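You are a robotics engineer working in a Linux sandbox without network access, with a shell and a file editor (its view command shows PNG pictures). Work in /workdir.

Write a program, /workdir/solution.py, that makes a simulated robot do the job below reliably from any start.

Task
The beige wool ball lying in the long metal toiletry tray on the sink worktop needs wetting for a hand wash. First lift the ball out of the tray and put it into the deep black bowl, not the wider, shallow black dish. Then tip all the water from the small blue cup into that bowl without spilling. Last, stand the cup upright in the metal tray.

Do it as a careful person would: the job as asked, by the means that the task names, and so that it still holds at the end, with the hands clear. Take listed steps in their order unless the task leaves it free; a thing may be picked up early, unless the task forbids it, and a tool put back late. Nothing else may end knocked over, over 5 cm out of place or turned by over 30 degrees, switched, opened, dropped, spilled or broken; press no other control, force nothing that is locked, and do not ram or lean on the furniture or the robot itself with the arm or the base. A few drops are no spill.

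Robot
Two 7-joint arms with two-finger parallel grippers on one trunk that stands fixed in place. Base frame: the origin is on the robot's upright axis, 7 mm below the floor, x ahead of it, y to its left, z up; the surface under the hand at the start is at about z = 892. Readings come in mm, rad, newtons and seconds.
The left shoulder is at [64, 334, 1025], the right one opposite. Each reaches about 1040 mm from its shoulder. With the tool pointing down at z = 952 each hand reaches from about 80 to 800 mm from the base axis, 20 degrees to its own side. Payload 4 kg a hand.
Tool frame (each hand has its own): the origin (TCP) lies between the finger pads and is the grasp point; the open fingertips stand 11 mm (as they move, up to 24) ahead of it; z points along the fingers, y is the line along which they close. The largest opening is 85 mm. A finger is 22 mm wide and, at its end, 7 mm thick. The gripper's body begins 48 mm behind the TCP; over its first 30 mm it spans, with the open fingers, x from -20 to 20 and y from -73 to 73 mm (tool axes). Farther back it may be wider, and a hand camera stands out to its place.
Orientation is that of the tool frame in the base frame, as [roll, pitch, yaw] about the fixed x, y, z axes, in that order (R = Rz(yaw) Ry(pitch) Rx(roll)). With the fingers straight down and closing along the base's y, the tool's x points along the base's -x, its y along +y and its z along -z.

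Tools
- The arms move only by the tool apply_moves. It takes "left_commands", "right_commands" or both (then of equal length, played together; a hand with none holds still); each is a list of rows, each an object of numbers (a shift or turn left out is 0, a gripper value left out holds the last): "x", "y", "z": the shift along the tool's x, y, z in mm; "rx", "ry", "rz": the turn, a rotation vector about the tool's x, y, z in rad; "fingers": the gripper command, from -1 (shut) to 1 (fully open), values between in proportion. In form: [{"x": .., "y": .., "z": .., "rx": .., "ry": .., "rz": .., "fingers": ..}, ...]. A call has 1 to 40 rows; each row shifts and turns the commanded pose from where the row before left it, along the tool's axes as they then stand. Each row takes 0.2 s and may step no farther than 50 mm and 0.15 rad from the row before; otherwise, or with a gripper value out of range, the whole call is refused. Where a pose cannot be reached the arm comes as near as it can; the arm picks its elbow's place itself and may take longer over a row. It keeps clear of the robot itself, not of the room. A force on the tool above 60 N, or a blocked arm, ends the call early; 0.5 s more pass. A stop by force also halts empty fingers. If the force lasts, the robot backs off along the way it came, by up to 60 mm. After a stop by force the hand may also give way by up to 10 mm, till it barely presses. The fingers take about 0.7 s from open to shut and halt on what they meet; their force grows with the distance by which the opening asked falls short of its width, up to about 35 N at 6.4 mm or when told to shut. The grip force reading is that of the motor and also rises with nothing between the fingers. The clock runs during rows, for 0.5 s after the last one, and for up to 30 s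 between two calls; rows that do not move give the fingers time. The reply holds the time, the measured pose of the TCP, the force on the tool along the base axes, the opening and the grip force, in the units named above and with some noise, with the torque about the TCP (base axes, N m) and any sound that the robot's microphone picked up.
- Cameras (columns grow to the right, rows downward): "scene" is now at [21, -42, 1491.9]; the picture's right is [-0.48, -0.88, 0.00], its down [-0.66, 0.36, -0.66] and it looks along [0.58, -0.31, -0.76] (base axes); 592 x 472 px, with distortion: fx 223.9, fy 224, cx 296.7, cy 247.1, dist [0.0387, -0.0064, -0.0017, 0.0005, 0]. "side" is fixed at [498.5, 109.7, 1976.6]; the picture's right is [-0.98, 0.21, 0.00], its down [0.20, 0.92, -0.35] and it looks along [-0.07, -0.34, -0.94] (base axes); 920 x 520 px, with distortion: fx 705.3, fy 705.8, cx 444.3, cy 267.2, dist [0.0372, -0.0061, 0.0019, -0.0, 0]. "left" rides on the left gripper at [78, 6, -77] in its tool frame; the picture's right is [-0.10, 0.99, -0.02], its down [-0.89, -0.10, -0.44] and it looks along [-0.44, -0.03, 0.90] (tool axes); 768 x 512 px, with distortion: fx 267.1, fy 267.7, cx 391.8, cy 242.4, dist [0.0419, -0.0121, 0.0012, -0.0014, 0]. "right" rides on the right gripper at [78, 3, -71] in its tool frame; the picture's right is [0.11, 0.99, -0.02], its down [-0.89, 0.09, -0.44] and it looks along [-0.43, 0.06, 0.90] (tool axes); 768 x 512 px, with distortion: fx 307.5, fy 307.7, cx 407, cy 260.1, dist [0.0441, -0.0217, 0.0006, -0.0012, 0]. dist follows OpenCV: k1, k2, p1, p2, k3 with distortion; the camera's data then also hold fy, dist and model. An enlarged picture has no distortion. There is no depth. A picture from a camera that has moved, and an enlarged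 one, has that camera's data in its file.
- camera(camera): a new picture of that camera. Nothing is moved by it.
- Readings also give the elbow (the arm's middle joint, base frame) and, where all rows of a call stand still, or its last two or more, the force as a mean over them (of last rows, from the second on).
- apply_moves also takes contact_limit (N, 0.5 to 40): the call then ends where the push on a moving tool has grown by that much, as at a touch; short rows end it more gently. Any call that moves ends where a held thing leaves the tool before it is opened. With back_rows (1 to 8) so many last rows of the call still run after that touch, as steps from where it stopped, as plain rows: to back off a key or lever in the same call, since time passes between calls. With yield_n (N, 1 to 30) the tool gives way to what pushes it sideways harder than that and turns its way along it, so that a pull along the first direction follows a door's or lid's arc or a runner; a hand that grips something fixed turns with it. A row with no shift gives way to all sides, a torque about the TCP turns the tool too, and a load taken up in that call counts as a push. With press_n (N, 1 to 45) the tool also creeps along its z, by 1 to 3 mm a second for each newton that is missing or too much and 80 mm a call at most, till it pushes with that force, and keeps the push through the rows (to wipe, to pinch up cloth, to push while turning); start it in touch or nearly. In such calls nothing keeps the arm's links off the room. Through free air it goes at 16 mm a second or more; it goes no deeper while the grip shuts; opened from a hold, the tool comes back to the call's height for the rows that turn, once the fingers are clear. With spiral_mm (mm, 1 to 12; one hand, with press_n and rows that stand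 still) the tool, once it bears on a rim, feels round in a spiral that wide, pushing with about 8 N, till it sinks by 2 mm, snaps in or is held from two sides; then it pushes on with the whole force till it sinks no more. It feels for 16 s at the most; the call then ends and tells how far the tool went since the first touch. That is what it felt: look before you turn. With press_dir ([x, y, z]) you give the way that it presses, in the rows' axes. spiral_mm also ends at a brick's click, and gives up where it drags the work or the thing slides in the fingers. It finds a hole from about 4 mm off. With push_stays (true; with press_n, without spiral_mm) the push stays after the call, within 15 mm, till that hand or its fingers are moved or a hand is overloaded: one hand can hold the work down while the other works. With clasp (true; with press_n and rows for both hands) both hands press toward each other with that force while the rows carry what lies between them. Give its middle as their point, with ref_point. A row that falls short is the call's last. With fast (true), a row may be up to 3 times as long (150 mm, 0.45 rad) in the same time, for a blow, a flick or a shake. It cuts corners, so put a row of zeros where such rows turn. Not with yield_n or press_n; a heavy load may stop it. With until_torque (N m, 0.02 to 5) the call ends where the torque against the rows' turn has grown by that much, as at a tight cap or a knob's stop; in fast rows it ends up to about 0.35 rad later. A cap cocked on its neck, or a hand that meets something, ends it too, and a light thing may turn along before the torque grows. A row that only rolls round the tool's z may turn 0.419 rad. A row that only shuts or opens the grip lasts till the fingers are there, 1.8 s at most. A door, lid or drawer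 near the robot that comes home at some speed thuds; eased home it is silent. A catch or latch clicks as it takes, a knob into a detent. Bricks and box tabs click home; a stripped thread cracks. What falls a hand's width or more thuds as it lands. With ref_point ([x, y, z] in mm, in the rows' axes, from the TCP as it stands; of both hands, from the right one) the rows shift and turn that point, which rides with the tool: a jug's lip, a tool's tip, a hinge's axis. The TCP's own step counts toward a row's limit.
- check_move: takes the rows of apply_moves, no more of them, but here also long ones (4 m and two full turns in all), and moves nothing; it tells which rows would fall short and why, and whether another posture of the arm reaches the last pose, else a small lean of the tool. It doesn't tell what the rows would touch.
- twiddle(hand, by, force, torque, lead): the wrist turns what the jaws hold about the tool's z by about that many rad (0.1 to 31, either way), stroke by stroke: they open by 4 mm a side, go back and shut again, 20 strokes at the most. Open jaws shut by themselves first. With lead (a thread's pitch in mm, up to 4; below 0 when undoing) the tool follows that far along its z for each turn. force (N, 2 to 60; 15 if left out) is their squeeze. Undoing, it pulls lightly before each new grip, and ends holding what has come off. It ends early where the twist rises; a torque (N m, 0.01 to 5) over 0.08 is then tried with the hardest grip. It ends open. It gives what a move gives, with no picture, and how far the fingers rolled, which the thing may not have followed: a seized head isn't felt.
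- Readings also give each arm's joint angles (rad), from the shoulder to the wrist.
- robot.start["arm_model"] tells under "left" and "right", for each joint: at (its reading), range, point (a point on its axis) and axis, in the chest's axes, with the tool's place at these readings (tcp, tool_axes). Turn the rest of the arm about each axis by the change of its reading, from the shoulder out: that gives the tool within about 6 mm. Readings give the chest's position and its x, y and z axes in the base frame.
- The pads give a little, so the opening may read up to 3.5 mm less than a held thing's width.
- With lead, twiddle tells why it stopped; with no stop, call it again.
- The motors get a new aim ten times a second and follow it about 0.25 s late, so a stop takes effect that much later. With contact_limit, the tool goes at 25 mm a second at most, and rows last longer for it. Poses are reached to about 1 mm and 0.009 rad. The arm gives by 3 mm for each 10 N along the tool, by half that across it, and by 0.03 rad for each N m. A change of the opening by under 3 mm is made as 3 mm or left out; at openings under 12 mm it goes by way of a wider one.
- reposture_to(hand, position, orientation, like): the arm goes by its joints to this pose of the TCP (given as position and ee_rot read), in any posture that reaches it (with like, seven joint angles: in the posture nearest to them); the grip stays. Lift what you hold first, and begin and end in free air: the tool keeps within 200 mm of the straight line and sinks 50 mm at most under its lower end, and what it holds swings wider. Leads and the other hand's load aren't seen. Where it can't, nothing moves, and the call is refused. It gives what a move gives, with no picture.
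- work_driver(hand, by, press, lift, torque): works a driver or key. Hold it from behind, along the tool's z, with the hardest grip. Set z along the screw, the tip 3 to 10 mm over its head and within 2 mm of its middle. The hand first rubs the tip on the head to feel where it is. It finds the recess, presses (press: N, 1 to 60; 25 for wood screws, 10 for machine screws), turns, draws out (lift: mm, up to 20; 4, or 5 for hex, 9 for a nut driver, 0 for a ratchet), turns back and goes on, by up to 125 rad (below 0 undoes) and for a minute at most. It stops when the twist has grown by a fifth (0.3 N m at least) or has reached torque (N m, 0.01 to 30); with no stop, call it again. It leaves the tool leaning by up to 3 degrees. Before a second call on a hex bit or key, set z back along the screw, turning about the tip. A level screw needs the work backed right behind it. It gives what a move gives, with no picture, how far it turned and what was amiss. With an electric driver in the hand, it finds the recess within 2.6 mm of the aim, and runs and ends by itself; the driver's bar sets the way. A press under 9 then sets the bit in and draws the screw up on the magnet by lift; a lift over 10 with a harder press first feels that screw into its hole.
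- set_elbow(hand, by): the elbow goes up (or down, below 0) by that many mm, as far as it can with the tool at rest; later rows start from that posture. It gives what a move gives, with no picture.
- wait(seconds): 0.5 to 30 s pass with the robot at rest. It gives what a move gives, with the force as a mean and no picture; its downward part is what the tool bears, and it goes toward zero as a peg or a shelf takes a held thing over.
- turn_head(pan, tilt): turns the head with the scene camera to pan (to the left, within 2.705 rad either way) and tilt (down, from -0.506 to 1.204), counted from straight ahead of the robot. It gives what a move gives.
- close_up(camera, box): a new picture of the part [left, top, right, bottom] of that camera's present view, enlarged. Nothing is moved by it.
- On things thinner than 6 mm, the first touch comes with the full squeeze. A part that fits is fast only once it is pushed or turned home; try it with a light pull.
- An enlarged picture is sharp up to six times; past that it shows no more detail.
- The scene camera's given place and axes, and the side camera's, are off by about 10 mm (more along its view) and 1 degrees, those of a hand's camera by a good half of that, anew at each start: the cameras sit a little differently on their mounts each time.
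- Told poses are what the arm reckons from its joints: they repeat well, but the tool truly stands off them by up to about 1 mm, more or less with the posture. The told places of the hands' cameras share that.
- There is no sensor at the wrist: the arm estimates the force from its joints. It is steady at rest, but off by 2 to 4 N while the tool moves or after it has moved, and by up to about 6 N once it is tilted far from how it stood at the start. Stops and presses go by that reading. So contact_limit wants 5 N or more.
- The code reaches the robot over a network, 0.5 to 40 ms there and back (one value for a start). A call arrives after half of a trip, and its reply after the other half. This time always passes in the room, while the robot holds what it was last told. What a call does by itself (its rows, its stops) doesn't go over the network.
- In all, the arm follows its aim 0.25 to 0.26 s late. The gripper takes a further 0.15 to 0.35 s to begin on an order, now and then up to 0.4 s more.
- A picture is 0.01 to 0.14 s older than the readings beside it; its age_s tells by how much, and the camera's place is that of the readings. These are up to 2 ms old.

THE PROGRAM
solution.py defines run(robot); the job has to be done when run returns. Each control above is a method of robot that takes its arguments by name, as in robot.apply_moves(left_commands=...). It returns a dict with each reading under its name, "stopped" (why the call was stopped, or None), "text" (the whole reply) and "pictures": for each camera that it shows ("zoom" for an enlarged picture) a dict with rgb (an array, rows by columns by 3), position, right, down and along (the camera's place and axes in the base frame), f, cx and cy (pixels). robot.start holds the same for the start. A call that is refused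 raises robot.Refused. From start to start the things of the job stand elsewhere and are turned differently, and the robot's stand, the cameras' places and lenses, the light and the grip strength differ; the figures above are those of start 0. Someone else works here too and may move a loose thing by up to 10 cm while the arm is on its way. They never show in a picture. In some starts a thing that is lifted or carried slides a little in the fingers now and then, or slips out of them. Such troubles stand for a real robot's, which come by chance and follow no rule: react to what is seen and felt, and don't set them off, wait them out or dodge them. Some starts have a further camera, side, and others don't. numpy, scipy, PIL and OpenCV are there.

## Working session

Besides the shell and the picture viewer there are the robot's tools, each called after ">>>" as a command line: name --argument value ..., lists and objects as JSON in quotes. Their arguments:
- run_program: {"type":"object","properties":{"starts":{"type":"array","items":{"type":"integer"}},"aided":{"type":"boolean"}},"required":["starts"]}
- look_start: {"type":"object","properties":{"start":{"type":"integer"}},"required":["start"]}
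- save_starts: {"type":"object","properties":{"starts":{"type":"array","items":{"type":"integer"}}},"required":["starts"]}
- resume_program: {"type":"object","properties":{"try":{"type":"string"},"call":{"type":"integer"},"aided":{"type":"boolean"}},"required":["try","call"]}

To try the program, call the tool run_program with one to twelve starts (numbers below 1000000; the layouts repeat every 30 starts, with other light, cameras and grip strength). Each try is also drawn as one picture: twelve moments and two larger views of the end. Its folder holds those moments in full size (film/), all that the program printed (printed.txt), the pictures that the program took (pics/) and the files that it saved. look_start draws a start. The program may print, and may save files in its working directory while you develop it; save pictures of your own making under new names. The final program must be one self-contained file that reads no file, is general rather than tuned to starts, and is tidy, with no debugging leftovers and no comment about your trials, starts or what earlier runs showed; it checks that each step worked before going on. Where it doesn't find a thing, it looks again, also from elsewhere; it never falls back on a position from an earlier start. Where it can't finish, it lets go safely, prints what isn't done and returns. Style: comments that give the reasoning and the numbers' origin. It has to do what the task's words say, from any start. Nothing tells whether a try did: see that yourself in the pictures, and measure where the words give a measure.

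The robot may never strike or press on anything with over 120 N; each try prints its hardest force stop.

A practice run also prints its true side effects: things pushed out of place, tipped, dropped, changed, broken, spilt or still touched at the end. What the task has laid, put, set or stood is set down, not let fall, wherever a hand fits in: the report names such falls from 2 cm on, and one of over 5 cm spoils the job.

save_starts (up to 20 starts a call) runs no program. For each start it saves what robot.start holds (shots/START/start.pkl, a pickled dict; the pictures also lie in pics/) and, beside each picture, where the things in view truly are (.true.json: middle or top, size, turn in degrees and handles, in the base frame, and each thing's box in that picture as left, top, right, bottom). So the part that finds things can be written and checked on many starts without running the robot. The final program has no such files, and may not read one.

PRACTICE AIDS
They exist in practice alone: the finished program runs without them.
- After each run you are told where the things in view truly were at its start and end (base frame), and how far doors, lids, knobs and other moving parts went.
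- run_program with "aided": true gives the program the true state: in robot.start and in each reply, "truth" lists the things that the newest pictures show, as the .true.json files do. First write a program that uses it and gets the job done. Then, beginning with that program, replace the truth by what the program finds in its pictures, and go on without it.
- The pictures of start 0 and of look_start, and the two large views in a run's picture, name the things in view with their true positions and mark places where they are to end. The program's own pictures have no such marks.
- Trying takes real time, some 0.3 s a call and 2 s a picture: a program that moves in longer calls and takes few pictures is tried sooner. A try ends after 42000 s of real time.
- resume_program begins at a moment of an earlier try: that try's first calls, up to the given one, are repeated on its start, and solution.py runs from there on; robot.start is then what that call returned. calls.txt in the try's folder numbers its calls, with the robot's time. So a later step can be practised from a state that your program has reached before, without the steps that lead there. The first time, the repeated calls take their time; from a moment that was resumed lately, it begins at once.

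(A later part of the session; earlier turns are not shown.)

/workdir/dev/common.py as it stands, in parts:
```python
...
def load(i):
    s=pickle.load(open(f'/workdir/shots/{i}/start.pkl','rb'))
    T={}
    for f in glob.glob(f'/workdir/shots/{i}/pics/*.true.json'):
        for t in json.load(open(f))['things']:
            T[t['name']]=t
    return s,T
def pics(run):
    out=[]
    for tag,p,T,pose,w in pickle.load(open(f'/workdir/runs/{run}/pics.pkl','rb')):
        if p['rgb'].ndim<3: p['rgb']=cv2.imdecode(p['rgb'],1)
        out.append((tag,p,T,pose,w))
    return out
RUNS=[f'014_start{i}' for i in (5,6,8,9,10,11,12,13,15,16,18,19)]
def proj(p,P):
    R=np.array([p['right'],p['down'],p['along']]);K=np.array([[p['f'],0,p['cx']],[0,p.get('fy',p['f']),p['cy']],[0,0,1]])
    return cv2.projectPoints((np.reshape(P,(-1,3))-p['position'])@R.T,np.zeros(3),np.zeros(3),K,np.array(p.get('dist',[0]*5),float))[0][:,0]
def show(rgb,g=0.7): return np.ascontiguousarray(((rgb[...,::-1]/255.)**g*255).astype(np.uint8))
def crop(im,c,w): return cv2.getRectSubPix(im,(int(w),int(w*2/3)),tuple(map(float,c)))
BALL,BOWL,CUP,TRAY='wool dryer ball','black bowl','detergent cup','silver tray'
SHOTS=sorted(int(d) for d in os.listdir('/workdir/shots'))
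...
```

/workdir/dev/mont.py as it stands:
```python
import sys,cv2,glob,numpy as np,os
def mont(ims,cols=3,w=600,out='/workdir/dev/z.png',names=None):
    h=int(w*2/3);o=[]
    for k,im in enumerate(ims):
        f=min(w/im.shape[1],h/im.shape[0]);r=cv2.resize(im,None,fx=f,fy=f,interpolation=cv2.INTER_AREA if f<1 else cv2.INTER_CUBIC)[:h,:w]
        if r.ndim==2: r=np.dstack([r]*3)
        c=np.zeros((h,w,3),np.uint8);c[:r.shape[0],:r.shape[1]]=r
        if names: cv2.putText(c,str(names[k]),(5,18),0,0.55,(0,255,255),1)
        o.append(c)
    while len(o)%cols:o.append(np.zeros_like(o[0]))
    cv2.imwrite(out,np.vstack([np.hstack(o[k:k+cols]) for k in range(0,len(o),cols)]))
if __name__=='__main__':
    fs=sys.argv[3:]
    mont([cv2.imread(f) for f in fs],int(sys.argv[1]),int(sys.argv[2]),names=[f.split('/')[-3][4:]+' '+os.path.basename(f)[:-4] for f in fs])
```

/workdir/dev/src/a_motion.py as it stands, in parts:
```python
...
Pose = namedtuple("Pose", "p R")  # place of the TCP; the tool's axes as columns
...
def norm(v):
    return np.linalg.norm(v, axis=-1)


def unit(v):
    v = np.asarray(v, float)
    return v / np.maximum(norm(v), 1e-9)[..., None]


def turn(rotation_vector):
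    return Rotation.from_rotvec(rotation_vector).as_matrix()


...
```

View /workdir/dev/z.png

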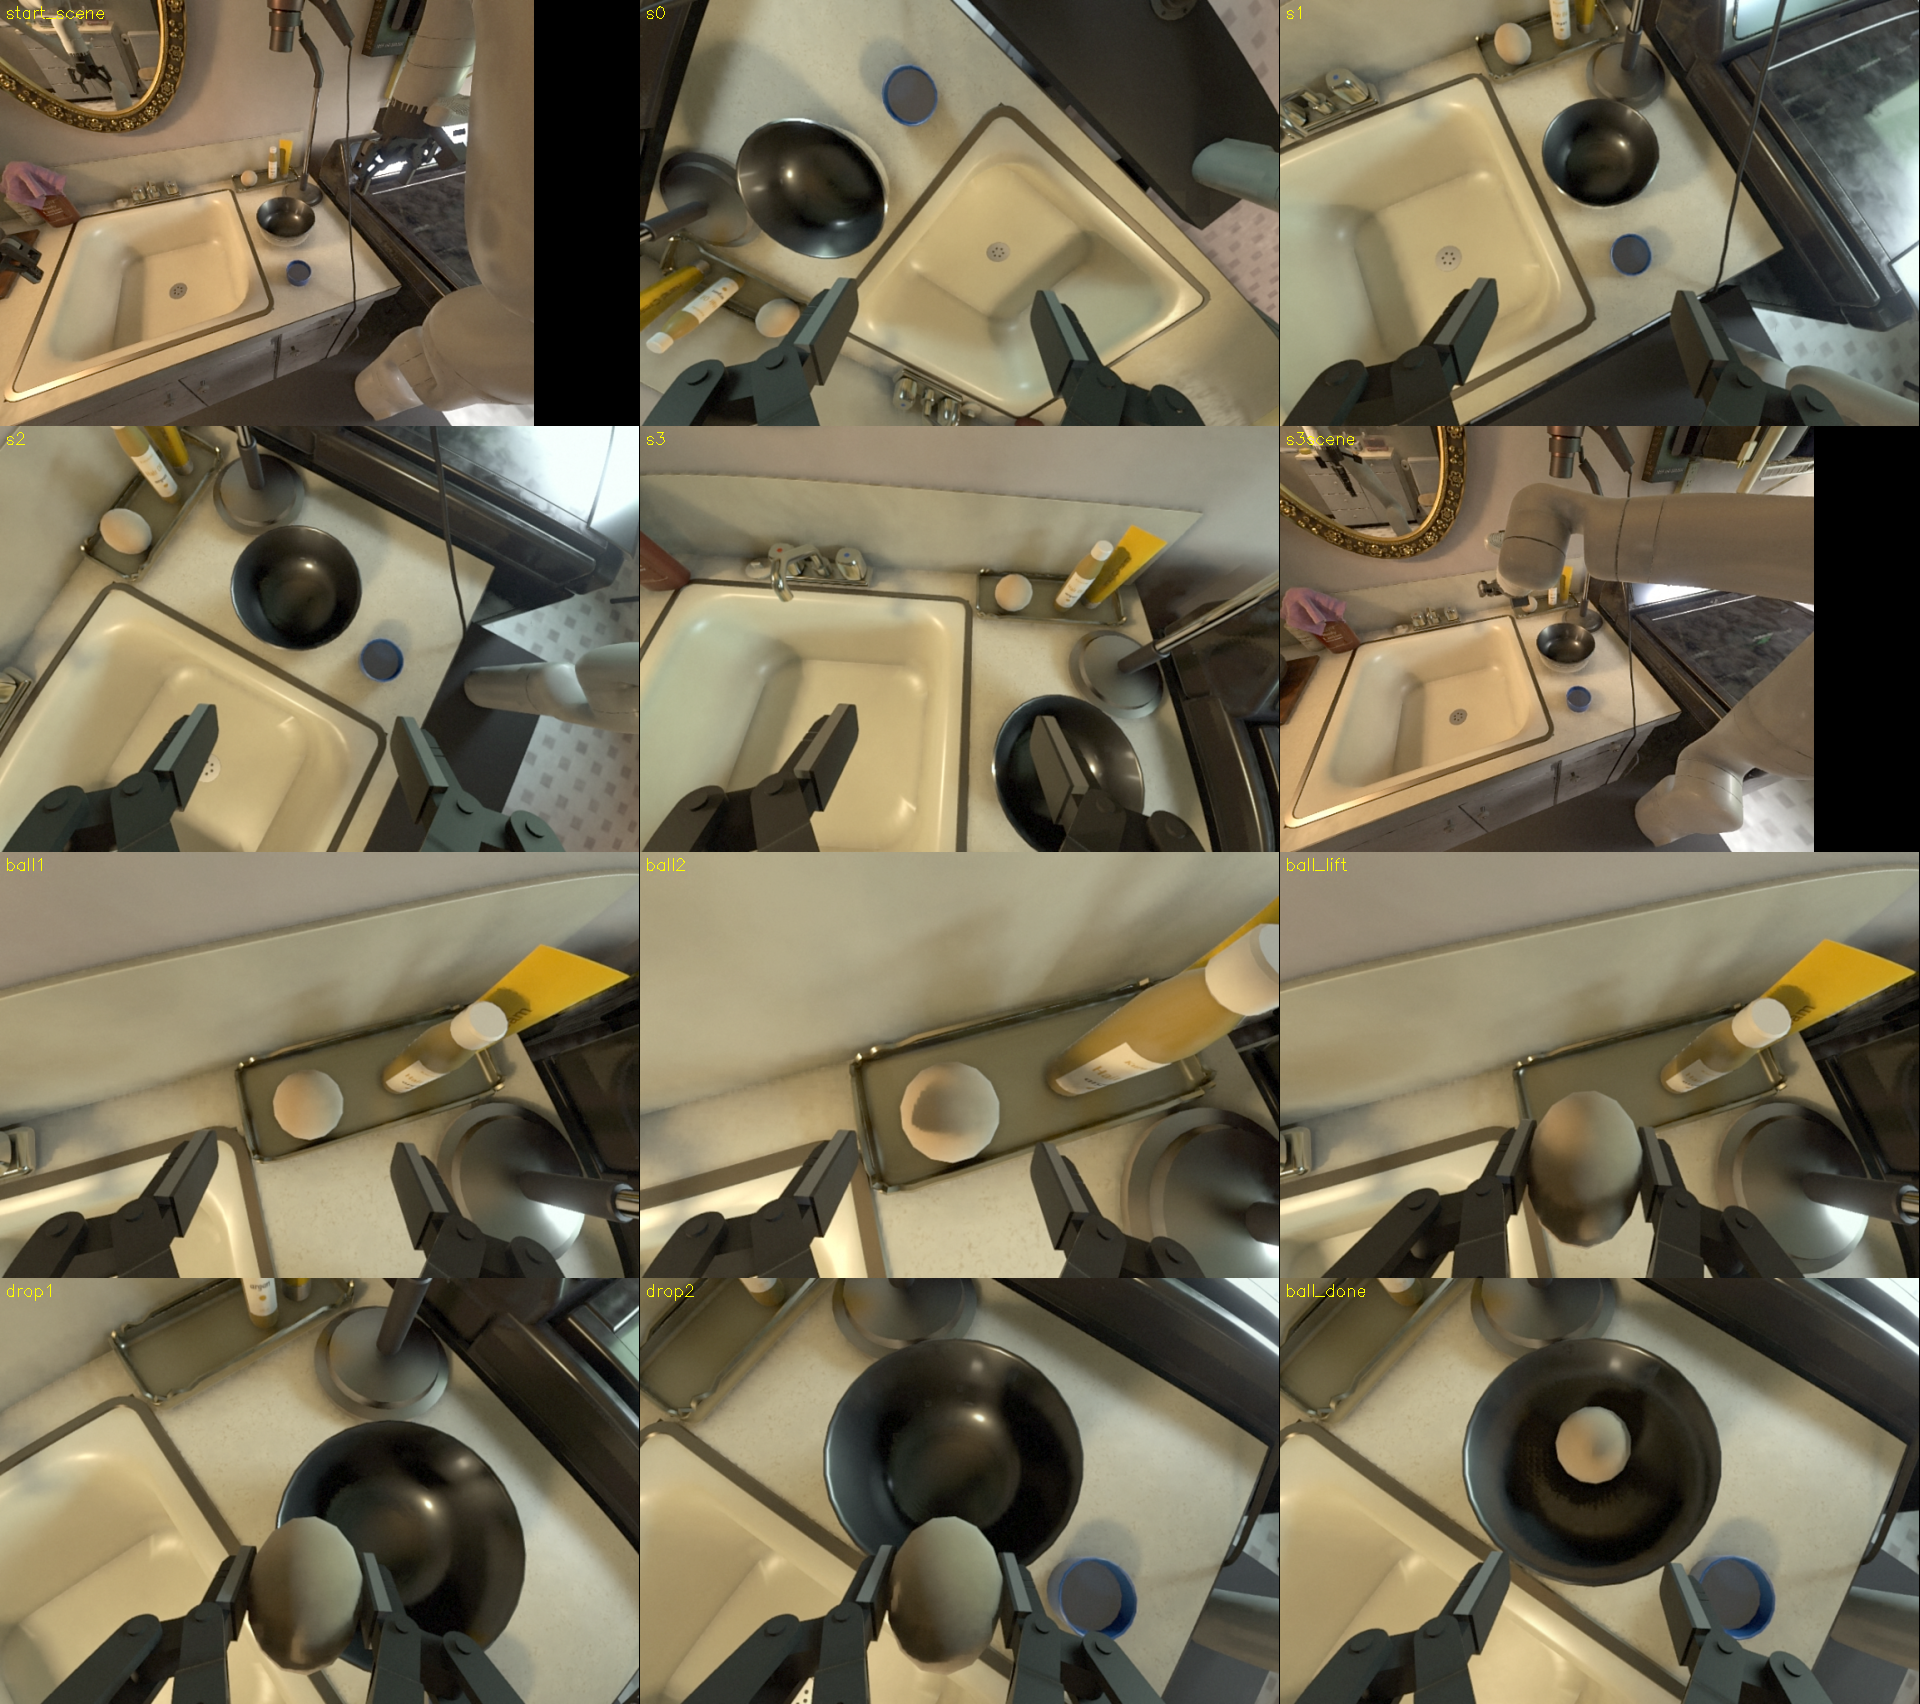

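```bash
cd /workdir/dev && python3 -c "
from common import *
from mont import mont
P=pics('014_start5')
sel=[p for p in P if p[0] in ('cup1','cup2','cup_at','cup_lift','pour1','pour2','pour_b','poured','tray1','tray2','tray3','end')]
mont([show(p[1]['rgb']) for p in sel],3,640,names=[p[0] for p in sel])
"
```

```text
(no output)
```

View /workdir/dev/z.png

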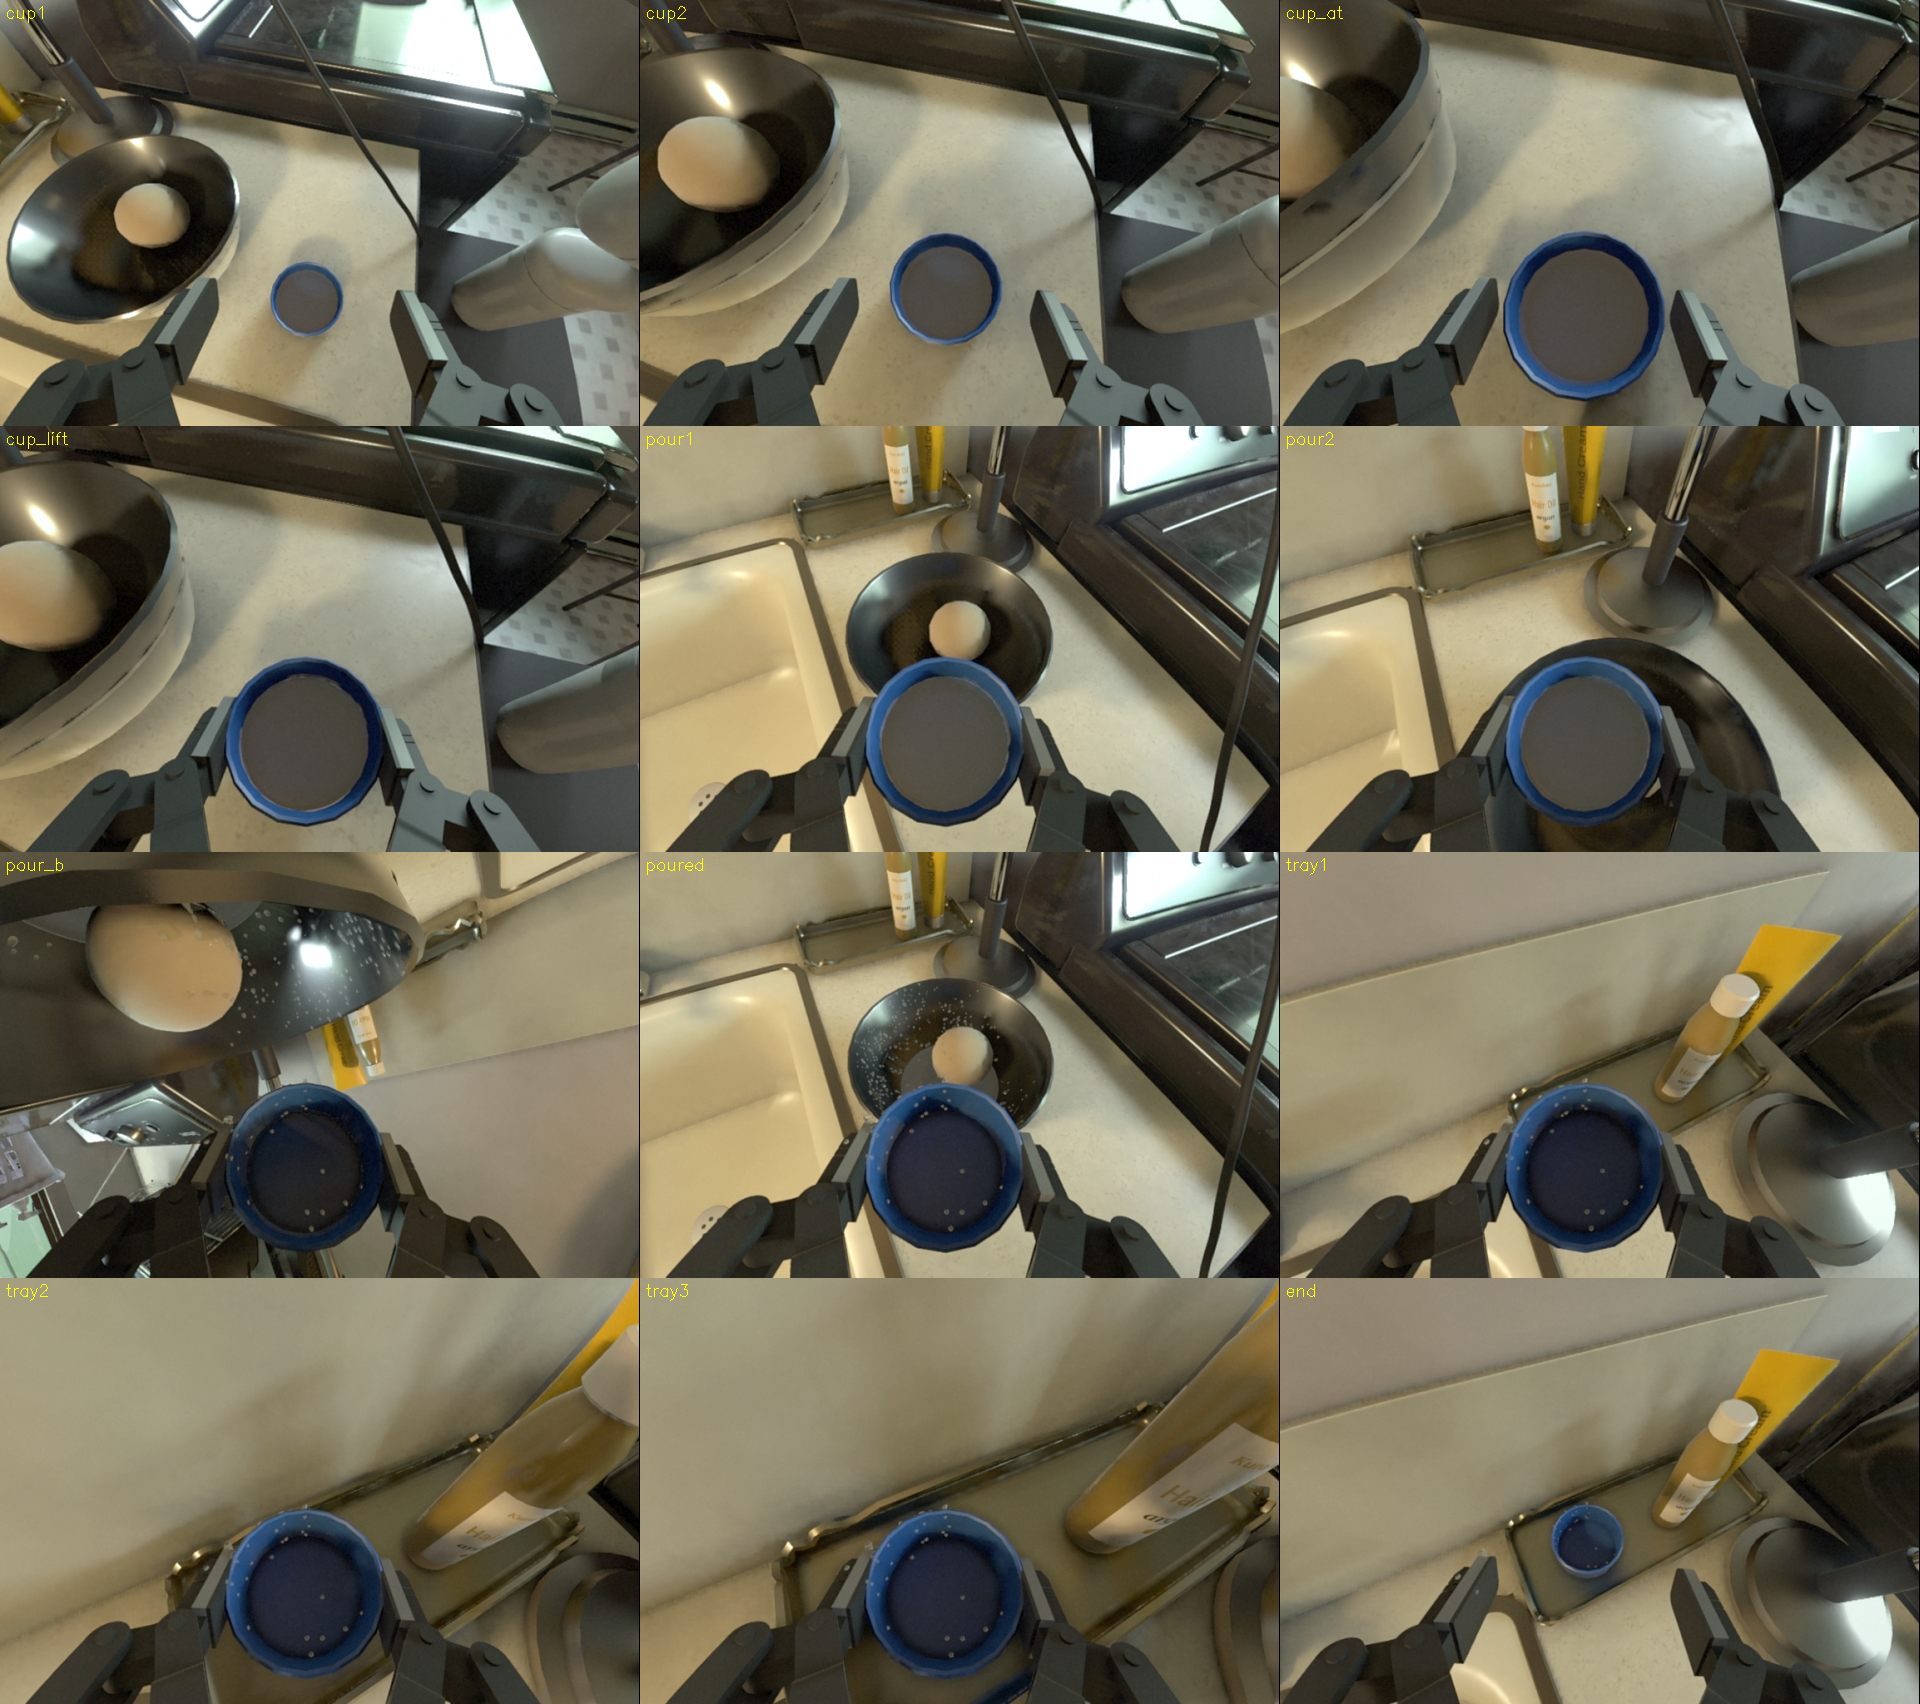

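```bash
cd /workdir/dev && cat > calib_test.py <<'E'
from common import *
import time,itertools
exec(open('src/a_motion.py').read())
np.set_printoptions(precision=2,suppress=True,linewidth=200)
sift=cv2.SIFT_create(1500,contrastThreshold=0.015)
def feats(p):
    g=(np.sqrt(cv2.cvtColor(p['rgb'],cv2.COLOR_RGB2GRAY)/255)*255).astype(np.uint8)
    k,d=sift.detectAndCompute(g,None)
    K=np.array([[p['f'],0,p['cx']],[0,p['fy'],p['cy']],[0,0,1]])
    u=cv2.undistortPoints(np.array([x.pt for x in k])[:,None]-0.25,K,np.array(p['dist']))[:,0]
    return unit(np.c_[u,np.ones(len(u))]),d,Pose(np.array(p['position']),Rotation.from_matrix(np.array([p['right'],p['down'],p['along']]).T).as_matrix())
def match(A,B):
    m=[a for a,b in cv2.BFMatcher().knnMatch(A[1],B[1],k=2) if a.distance<0.8*b.distance]
    return A[0][[x.queryIdx for x in m]],B[0][[x.trainIdx for x in m]],A[2],B[2]
def res(x,M):
    out=[];Q=turn(np.radians(x[3:]))
    for a,b,A,B in M:
        t=B.p-A.p+(B.R-A.R)@x[:3];a=a@(A.R@Q).T;b=b@(B.R@Q).T
        na,nb=np.cross(t,a),np.cross(t,b)
        out.append(300*(na*b).sum(1)/np.hypot(norm(na),norm(nb)))
    return out
def solve(M):
    M=[(a[abs(r)<8],b[abs(r)<8],A,B) for (a,b,A,B),r in zip(M,res(np.zeros(6),M))]
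    x=np.zeros(6)
    for s in (3,1,.5): x=least_squares(lambda x:np.r_[np.concatenate(res(x,M)),x/[12,12,12,1.2,1.2,1.2]],x,loss='cauchy',f_scale=s).x
    return x,[int((abs(r)<1).sum()) for r in res(x,M)]
if __name__=='__main__':
  REF={}
  for run in RUNS:
    P={t:p for t,p,*_ in pics(run) if 'scene' not in t and 'left' not in t}
    tags=[t for t in ('start_right','s0','s1','s2','s3','ball1','drop1','ball_done','cup1','pour1') if t in P]
    F={t:feats(P[t]) for t in tags}
    M={(a,b):match(F[a],F[b]) for a,b in itertools.combinations(tags,2)}
    x,n=solve(list(M.values()));REF[run]=x
    y,m=solve([v for k,v in M.items() if set(k)<={'s0','s1','s2','s3'}])
    z,l=solve([v for k,v in M.items() if set(k)<={'s1','s2','s3'}])
    print(run,x,sum(n),'|',y-x,m,'|',z-x)
  pickle.dump(REF,open('ref.pkl','wb'))
E
time python3 calib_test.py
```

```text
014_start5 [-0.15 -2.01 -5.45 -0.21 -0.07 -0.09] 590 | [ 0.52  1.21 -1.68  0.2  -0.04 -0.03] [34, 23, 12, 81, 23, 33] | [  7.15 -10.73 -45.26   0.03   0.16  -0.39]
014_start6 [-0.37 -2.29  3.18  0.12  0.09  0.1 ] 420 | [-1.08 -2.04 -2.25 -0.1   0.17 -0.08] [27, 2, 7, 55, 29, 15] | [ 5.22 -4.87 -3.64 -0.11 -0.24 -0.05]
014_start8 [-2.51 -3.04  8.29  0.06  0.26  0.85] 276 | [ 1.08  2.86  3.46  0.25 -0.22  0.13] [7, 4, 4, 30, 16, 12] | [ 1.52 -0.09 -8.98  0.11 -0.03  0.08]
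014_start9 [-0.59  1.95  2.1  -0.7   0.11 -0.12] 269 | [-0.78 -3.3  -0.9  -0.58  0.18  0.24] [11, 3, 1, 21, 9, 8] | [-1.37 -3.15 -4.32  0.04  0.4   0.3 ]
014_start10 [ 0.78  0.23 -4.96  0.   -0.38  0.15] 475 | [-0.42  0.03  3.11  0.08 -0.05 -0.14] [35, 16, 13, 94, 31, 42] | [-0.34 -0.16 -8.93  0.27  0.08 -0.2 ]
014_start11 [-1.    1.32 12.73  0.62  0.49 -0.39] 617 | [-0.22  0.22 -2.21  0.03  0.02 -0.07] [78, 25, 16, 83, 24, 34] | [  2.47  -4.29 -14.85  -0.02   0.04  -0.05]
014_start12 [-0.26 -0.22 -1.3  -0.32 -0.39 -0.5 ] 346 | [-2.51  0.03 -2.27  0.02  0.29  0.06] [15, 5, 4, 42, 19, 17] | [-3.72  0.62  2.2  -0.3   0.26  0.11]
014_start13 [ 1.96  0.76 -5.32  0.78  0.52  0.16] 407 | [ 0.87  0.02  0.4  -0.02 -0.08  0.  ] [40, 35, 12, 102, 9, 20] | [-0.13 -1.19  3.53 -0.1   0.06  0.21]
014_start15 [-0.46 -2.29  3.52 -0.65 -0.25  0.4 ] 487 | [-1.    2.84  5.43  0.14  0.01  0.06] [38, 18, 15, 87, 30, 41] | [ 1.12 -1.18 -3.82 -0.   -0.08 -0.02]
014_start16 [ 6.76 -0.75 -4.07 -0.64 -0.36  0.17] 286 | [-1.22 -1.36  3.02 -0.31  0.08  0.11] [12, 5, 5, 20, 13, 11] | [-3.96  0.97  4.24 -0.34  0.24  0.22]
014_start18 [-1.73 -2.45 -8.79 -0.21  0.12 -0.16] 188 | [-1.32  1.71 14.12  0.37 -0.11  0.04] [16, 3, 3, 11, 13, 6] | [-3.14  2.72  6.66  0.15  0.03 -0.1 ]
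014_start19 [-3.77 -0.63 -0.68  0.02 -0.09  0.25] 308 | [ 0.47 -0.29 -1.87  0.02 -0.   -0.14] [17, 8, 1, 84, 15, 22] | [-0.05  0.46 -1.66  0.1   0.05 -0.13]
020_start38 [-0.6  -0.37  0.97 -0.06  0.18  0.86] 227 | [ 0.48  0.61  1.15 -0.01 -0.1   0.28] [9, 8, 6, 20, 11, 2] | [-4.55  8.49 -3.67 -0.26 -0.61  0.75]
020_start68 [-1.65 -0.05  0.93  0.08  0.41 -0.31] 297 | [-1.79  1.48  0.99  0.27  0.19 -0.07] [6, 2, 3, 28, 5, 10] | [  0.42  -0.37 -24.98   0.16   0.16  -0.49]
020_start98 [ 0.92  0.58 -5.1  -0.93  0.28 -0.48] 252 | [ 0.7   1.64 -8.34  0.08  0.07  0.31] [14, 1, 3, 15, 15, 4] | [-30.76  31.27 109.47   1.54   1.29   0.78]
020_start128 [-2.17  2.57  8.89 -0.23  0.67 -0.3 ] 280 | [-0.21 -0.07  0.68 -0.08  0.04  0.08] [16, 3, 2, 21, 11, 5] | [-1.27  0.5  -9.99  0.2   0.4  -0.06]
020_start36 [-5.05 -4.77  3.17  0.24  0.46 -0.11] 199 | [ 2.94  1.41 -1.14 -0.2  -0.12  0.62] [19, 6, 4, 15, 8, 6] | [ 9.49 -1.67 -3.38 -0.15 -1.09  0.32]
020_start66 [ 0.96  1.86  5.46 -0.03 -0.17  0.27] 246 | [-1.32 -0.97 -0.81 -0.05  0.13  0.23] [10, 7, 2, 28, 16, 5] | [-3.17  0.25 -3.8   0.16  0.4   0.18]
020_start96 [-5.14 -1.11 10.75 -0.34 -0.56  0.2 ] 313 | [ 1.63  1.78 -0.45 -0.03 -0.12  0.26] [17, 5, 3, 27, 15, 8] | [ 3.96 -1.36 -9.42  0.29 -0.11  0.04]
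020_start126 [-1.49  0.94  6.7  -0.42  0.82  0.04] 212 | [ 0.64 -0.29 -0.39 -0.08 -0.1  -0.02] [14, 12, 6, 13, 7, 4] | [ 4.56 -1.95 -6.97 -0.53 -0.91  0.42]
020_start156 [-0.6  -2.43 17.49 -0.2  -0.67  0.21] 349 | [-2.13 -1.55 -1.62 -0.13  0.34  0.08] [27, 9, 7, 35, 18, 21] | [  0.55  -4.96 -18.27  -0.05   0.3   -0.02]
real	1m16.866s
user	1m43.460s
sys	0m4.260s
```

```bash
cd /workdir/dev && python3 -c "
from common import *
np.set_printoptions(precision=3,suppress=True,linewidth=200)
A=[];names=set()
for i in SHOTS:
    s,T=load(i);names|=set(T)
    if not all(n in T for n in (BALL,BOWL,CUP,TRAY)): print('missing',i);continue
    c,b,t,l=(np.array(T[n]['size']) for n in (CUP,BOWL,TRAY,BALL))
    y=np.radians(T[TRAY]['yaw']-90);a=np.array([np.cos(y),np.sin(y),0]);a*=np.sign(a[1]);f=np.cross(a,[0,0,1])
    rel=lambda n:(np.subtract(T[n]['centre'],T[TRAY]['centre']))
    oth=[n for n in T if n not in (BALL,TRAY) and abs(rel(n)@a)<t[1]/2 and abs(rel(n)@f)<t[0]/2 and 'size' in T[n] and rel(n)[2]<150]
    A.append([c[2]/c[:2].mean()*2,c[1]/c[0],c[:2].mean()/2,b[2]/b[:2].mean()*2,b[1]/b[0],b[:2].mean()/2,t[0]/t[1],t[2]/t[1],t[1],np.degrees(np.arctan2(a[1],a[0])),l[0]/2,rel(BALL)@a/t[1],rel(BALL)@f,max([rel(n)@a+min(T[n]['size'][:2])/2 for n in oth]+[-99]),(T[BOWL]['yaw']+360)%360,b[:2].mean()/c[:2].mean(),t[1]/c[:2].mean(),l[0]/c[:2].mean(),np.linalg.norm(np.subtract(T[CUP]['centre'],T[BOWL]['centre'])[:2])-c[0]/2-b[0]/2])
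A=np.array(A)
for n,a in zip('cup_h cup_e cup_r bowl_h bowl_e bowl_R tray_w tray_h tray_L tray_yaw ball_r ball_along ball_across bottle_edge bowl_yaw bowl/cup tray/cup ball/cup gap'.split(),A.T): print(n,np.percentile(a,[0,10,50,90,100]))
print(names)
s,T=load(0)
for n in T:
  if 'dish' in n: print(T[n])
"
```

```text
cup_h [0.874 0.876 0.889 0.898 0.902]
cup_e [0.941 0.943 0.947 0.96  0.961]
cup_r [32.25 33.   36.   37.75 38.  ]
bowl_h [0.913 0.916 0.918 0.921 0.923]
bowl_e [0.946 0.949 0.951 0.955 0.956]
bowl_R [ 86.25  87.9   96.   100.5  101.  ]
tray_w [0.384 0.385 0.386 0.387 0.387]
tray_h [0.06  0.061 0.062 0.063 0.064]
tray_L [267. 272. 298. 311. 313.]
tray_yaw [83.  87.  91.  97.8 99. ]
ball_r [32.  32.5 35.5 37.5 37.5]
ball_along [0.245 0.256 0.285 0.33  0.342]
ball_across [-15.714 -13.566  -7.553   5.964   6.129]
bottle_edge [-99.    -99.    -99.    -64.779 -12.152]
bowl_yaw [  8.   15.  180.  280.4 337. ]
bowl/cup [2.654 2.655 2.664 2.674 2.684]
tray/cup [4.108 4.108 4.121 4.139 4.153]
ball/cup [0.985 0.985 0.986 0.993 0.993]
gap [ 30.496  43.684  69.977 118.984 129.19 ]
{'silver tray', 'black dish', 'wool dryer ball', 'curling iron', 'hair dryer cord', 'hair dryer', 'detergent cup', 'hair dryer stand', 'black bowl', 'face cloth', 'hair drawer', 'hair oil bottle', 'faucet spout', 'hair dryer switch', 'hand cream tube', 'washing machine power button'}
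```

```bash
cd /workdir/dev && python3 -c "
from common import *
from mont import mont
s,T=load(0);print(s.keys())
ims=[];nm=[]
for run in RUNS[:20]:
    P={t:(p,T) for t,p,T,*_ in pics(run)}
    for tag in ('s2','s3'):
        p,T=P[tag];c=proj(p,np.array(T[BALL]['centre'])*.5+np.array(T[TRAY]['centre'])*.5)[0]
        ims.append(crop(show(p['rgb']),c,270));nm.append(run[9:]+tag)
mont(ims,6,320,names=nm)
"
```

```text
dict_keys(['stopped', 'text', 'time', 'left_position', 'left_ee_rot', 'left_contact_force', 'left_wrist_torque', 'left_width', 'left_finger_force', 'left_joint angles', 'left_elbow', 'right_position', 'right_ee_rot', 'right_contact_force', 'right_wrist_torque', 'right_width', 'right_finger_force', 'right_joint angles', 'right_elbow', 'chest position', 'chest axes', 'head pan, tilt', 'pictures', 'arm_model'])
```

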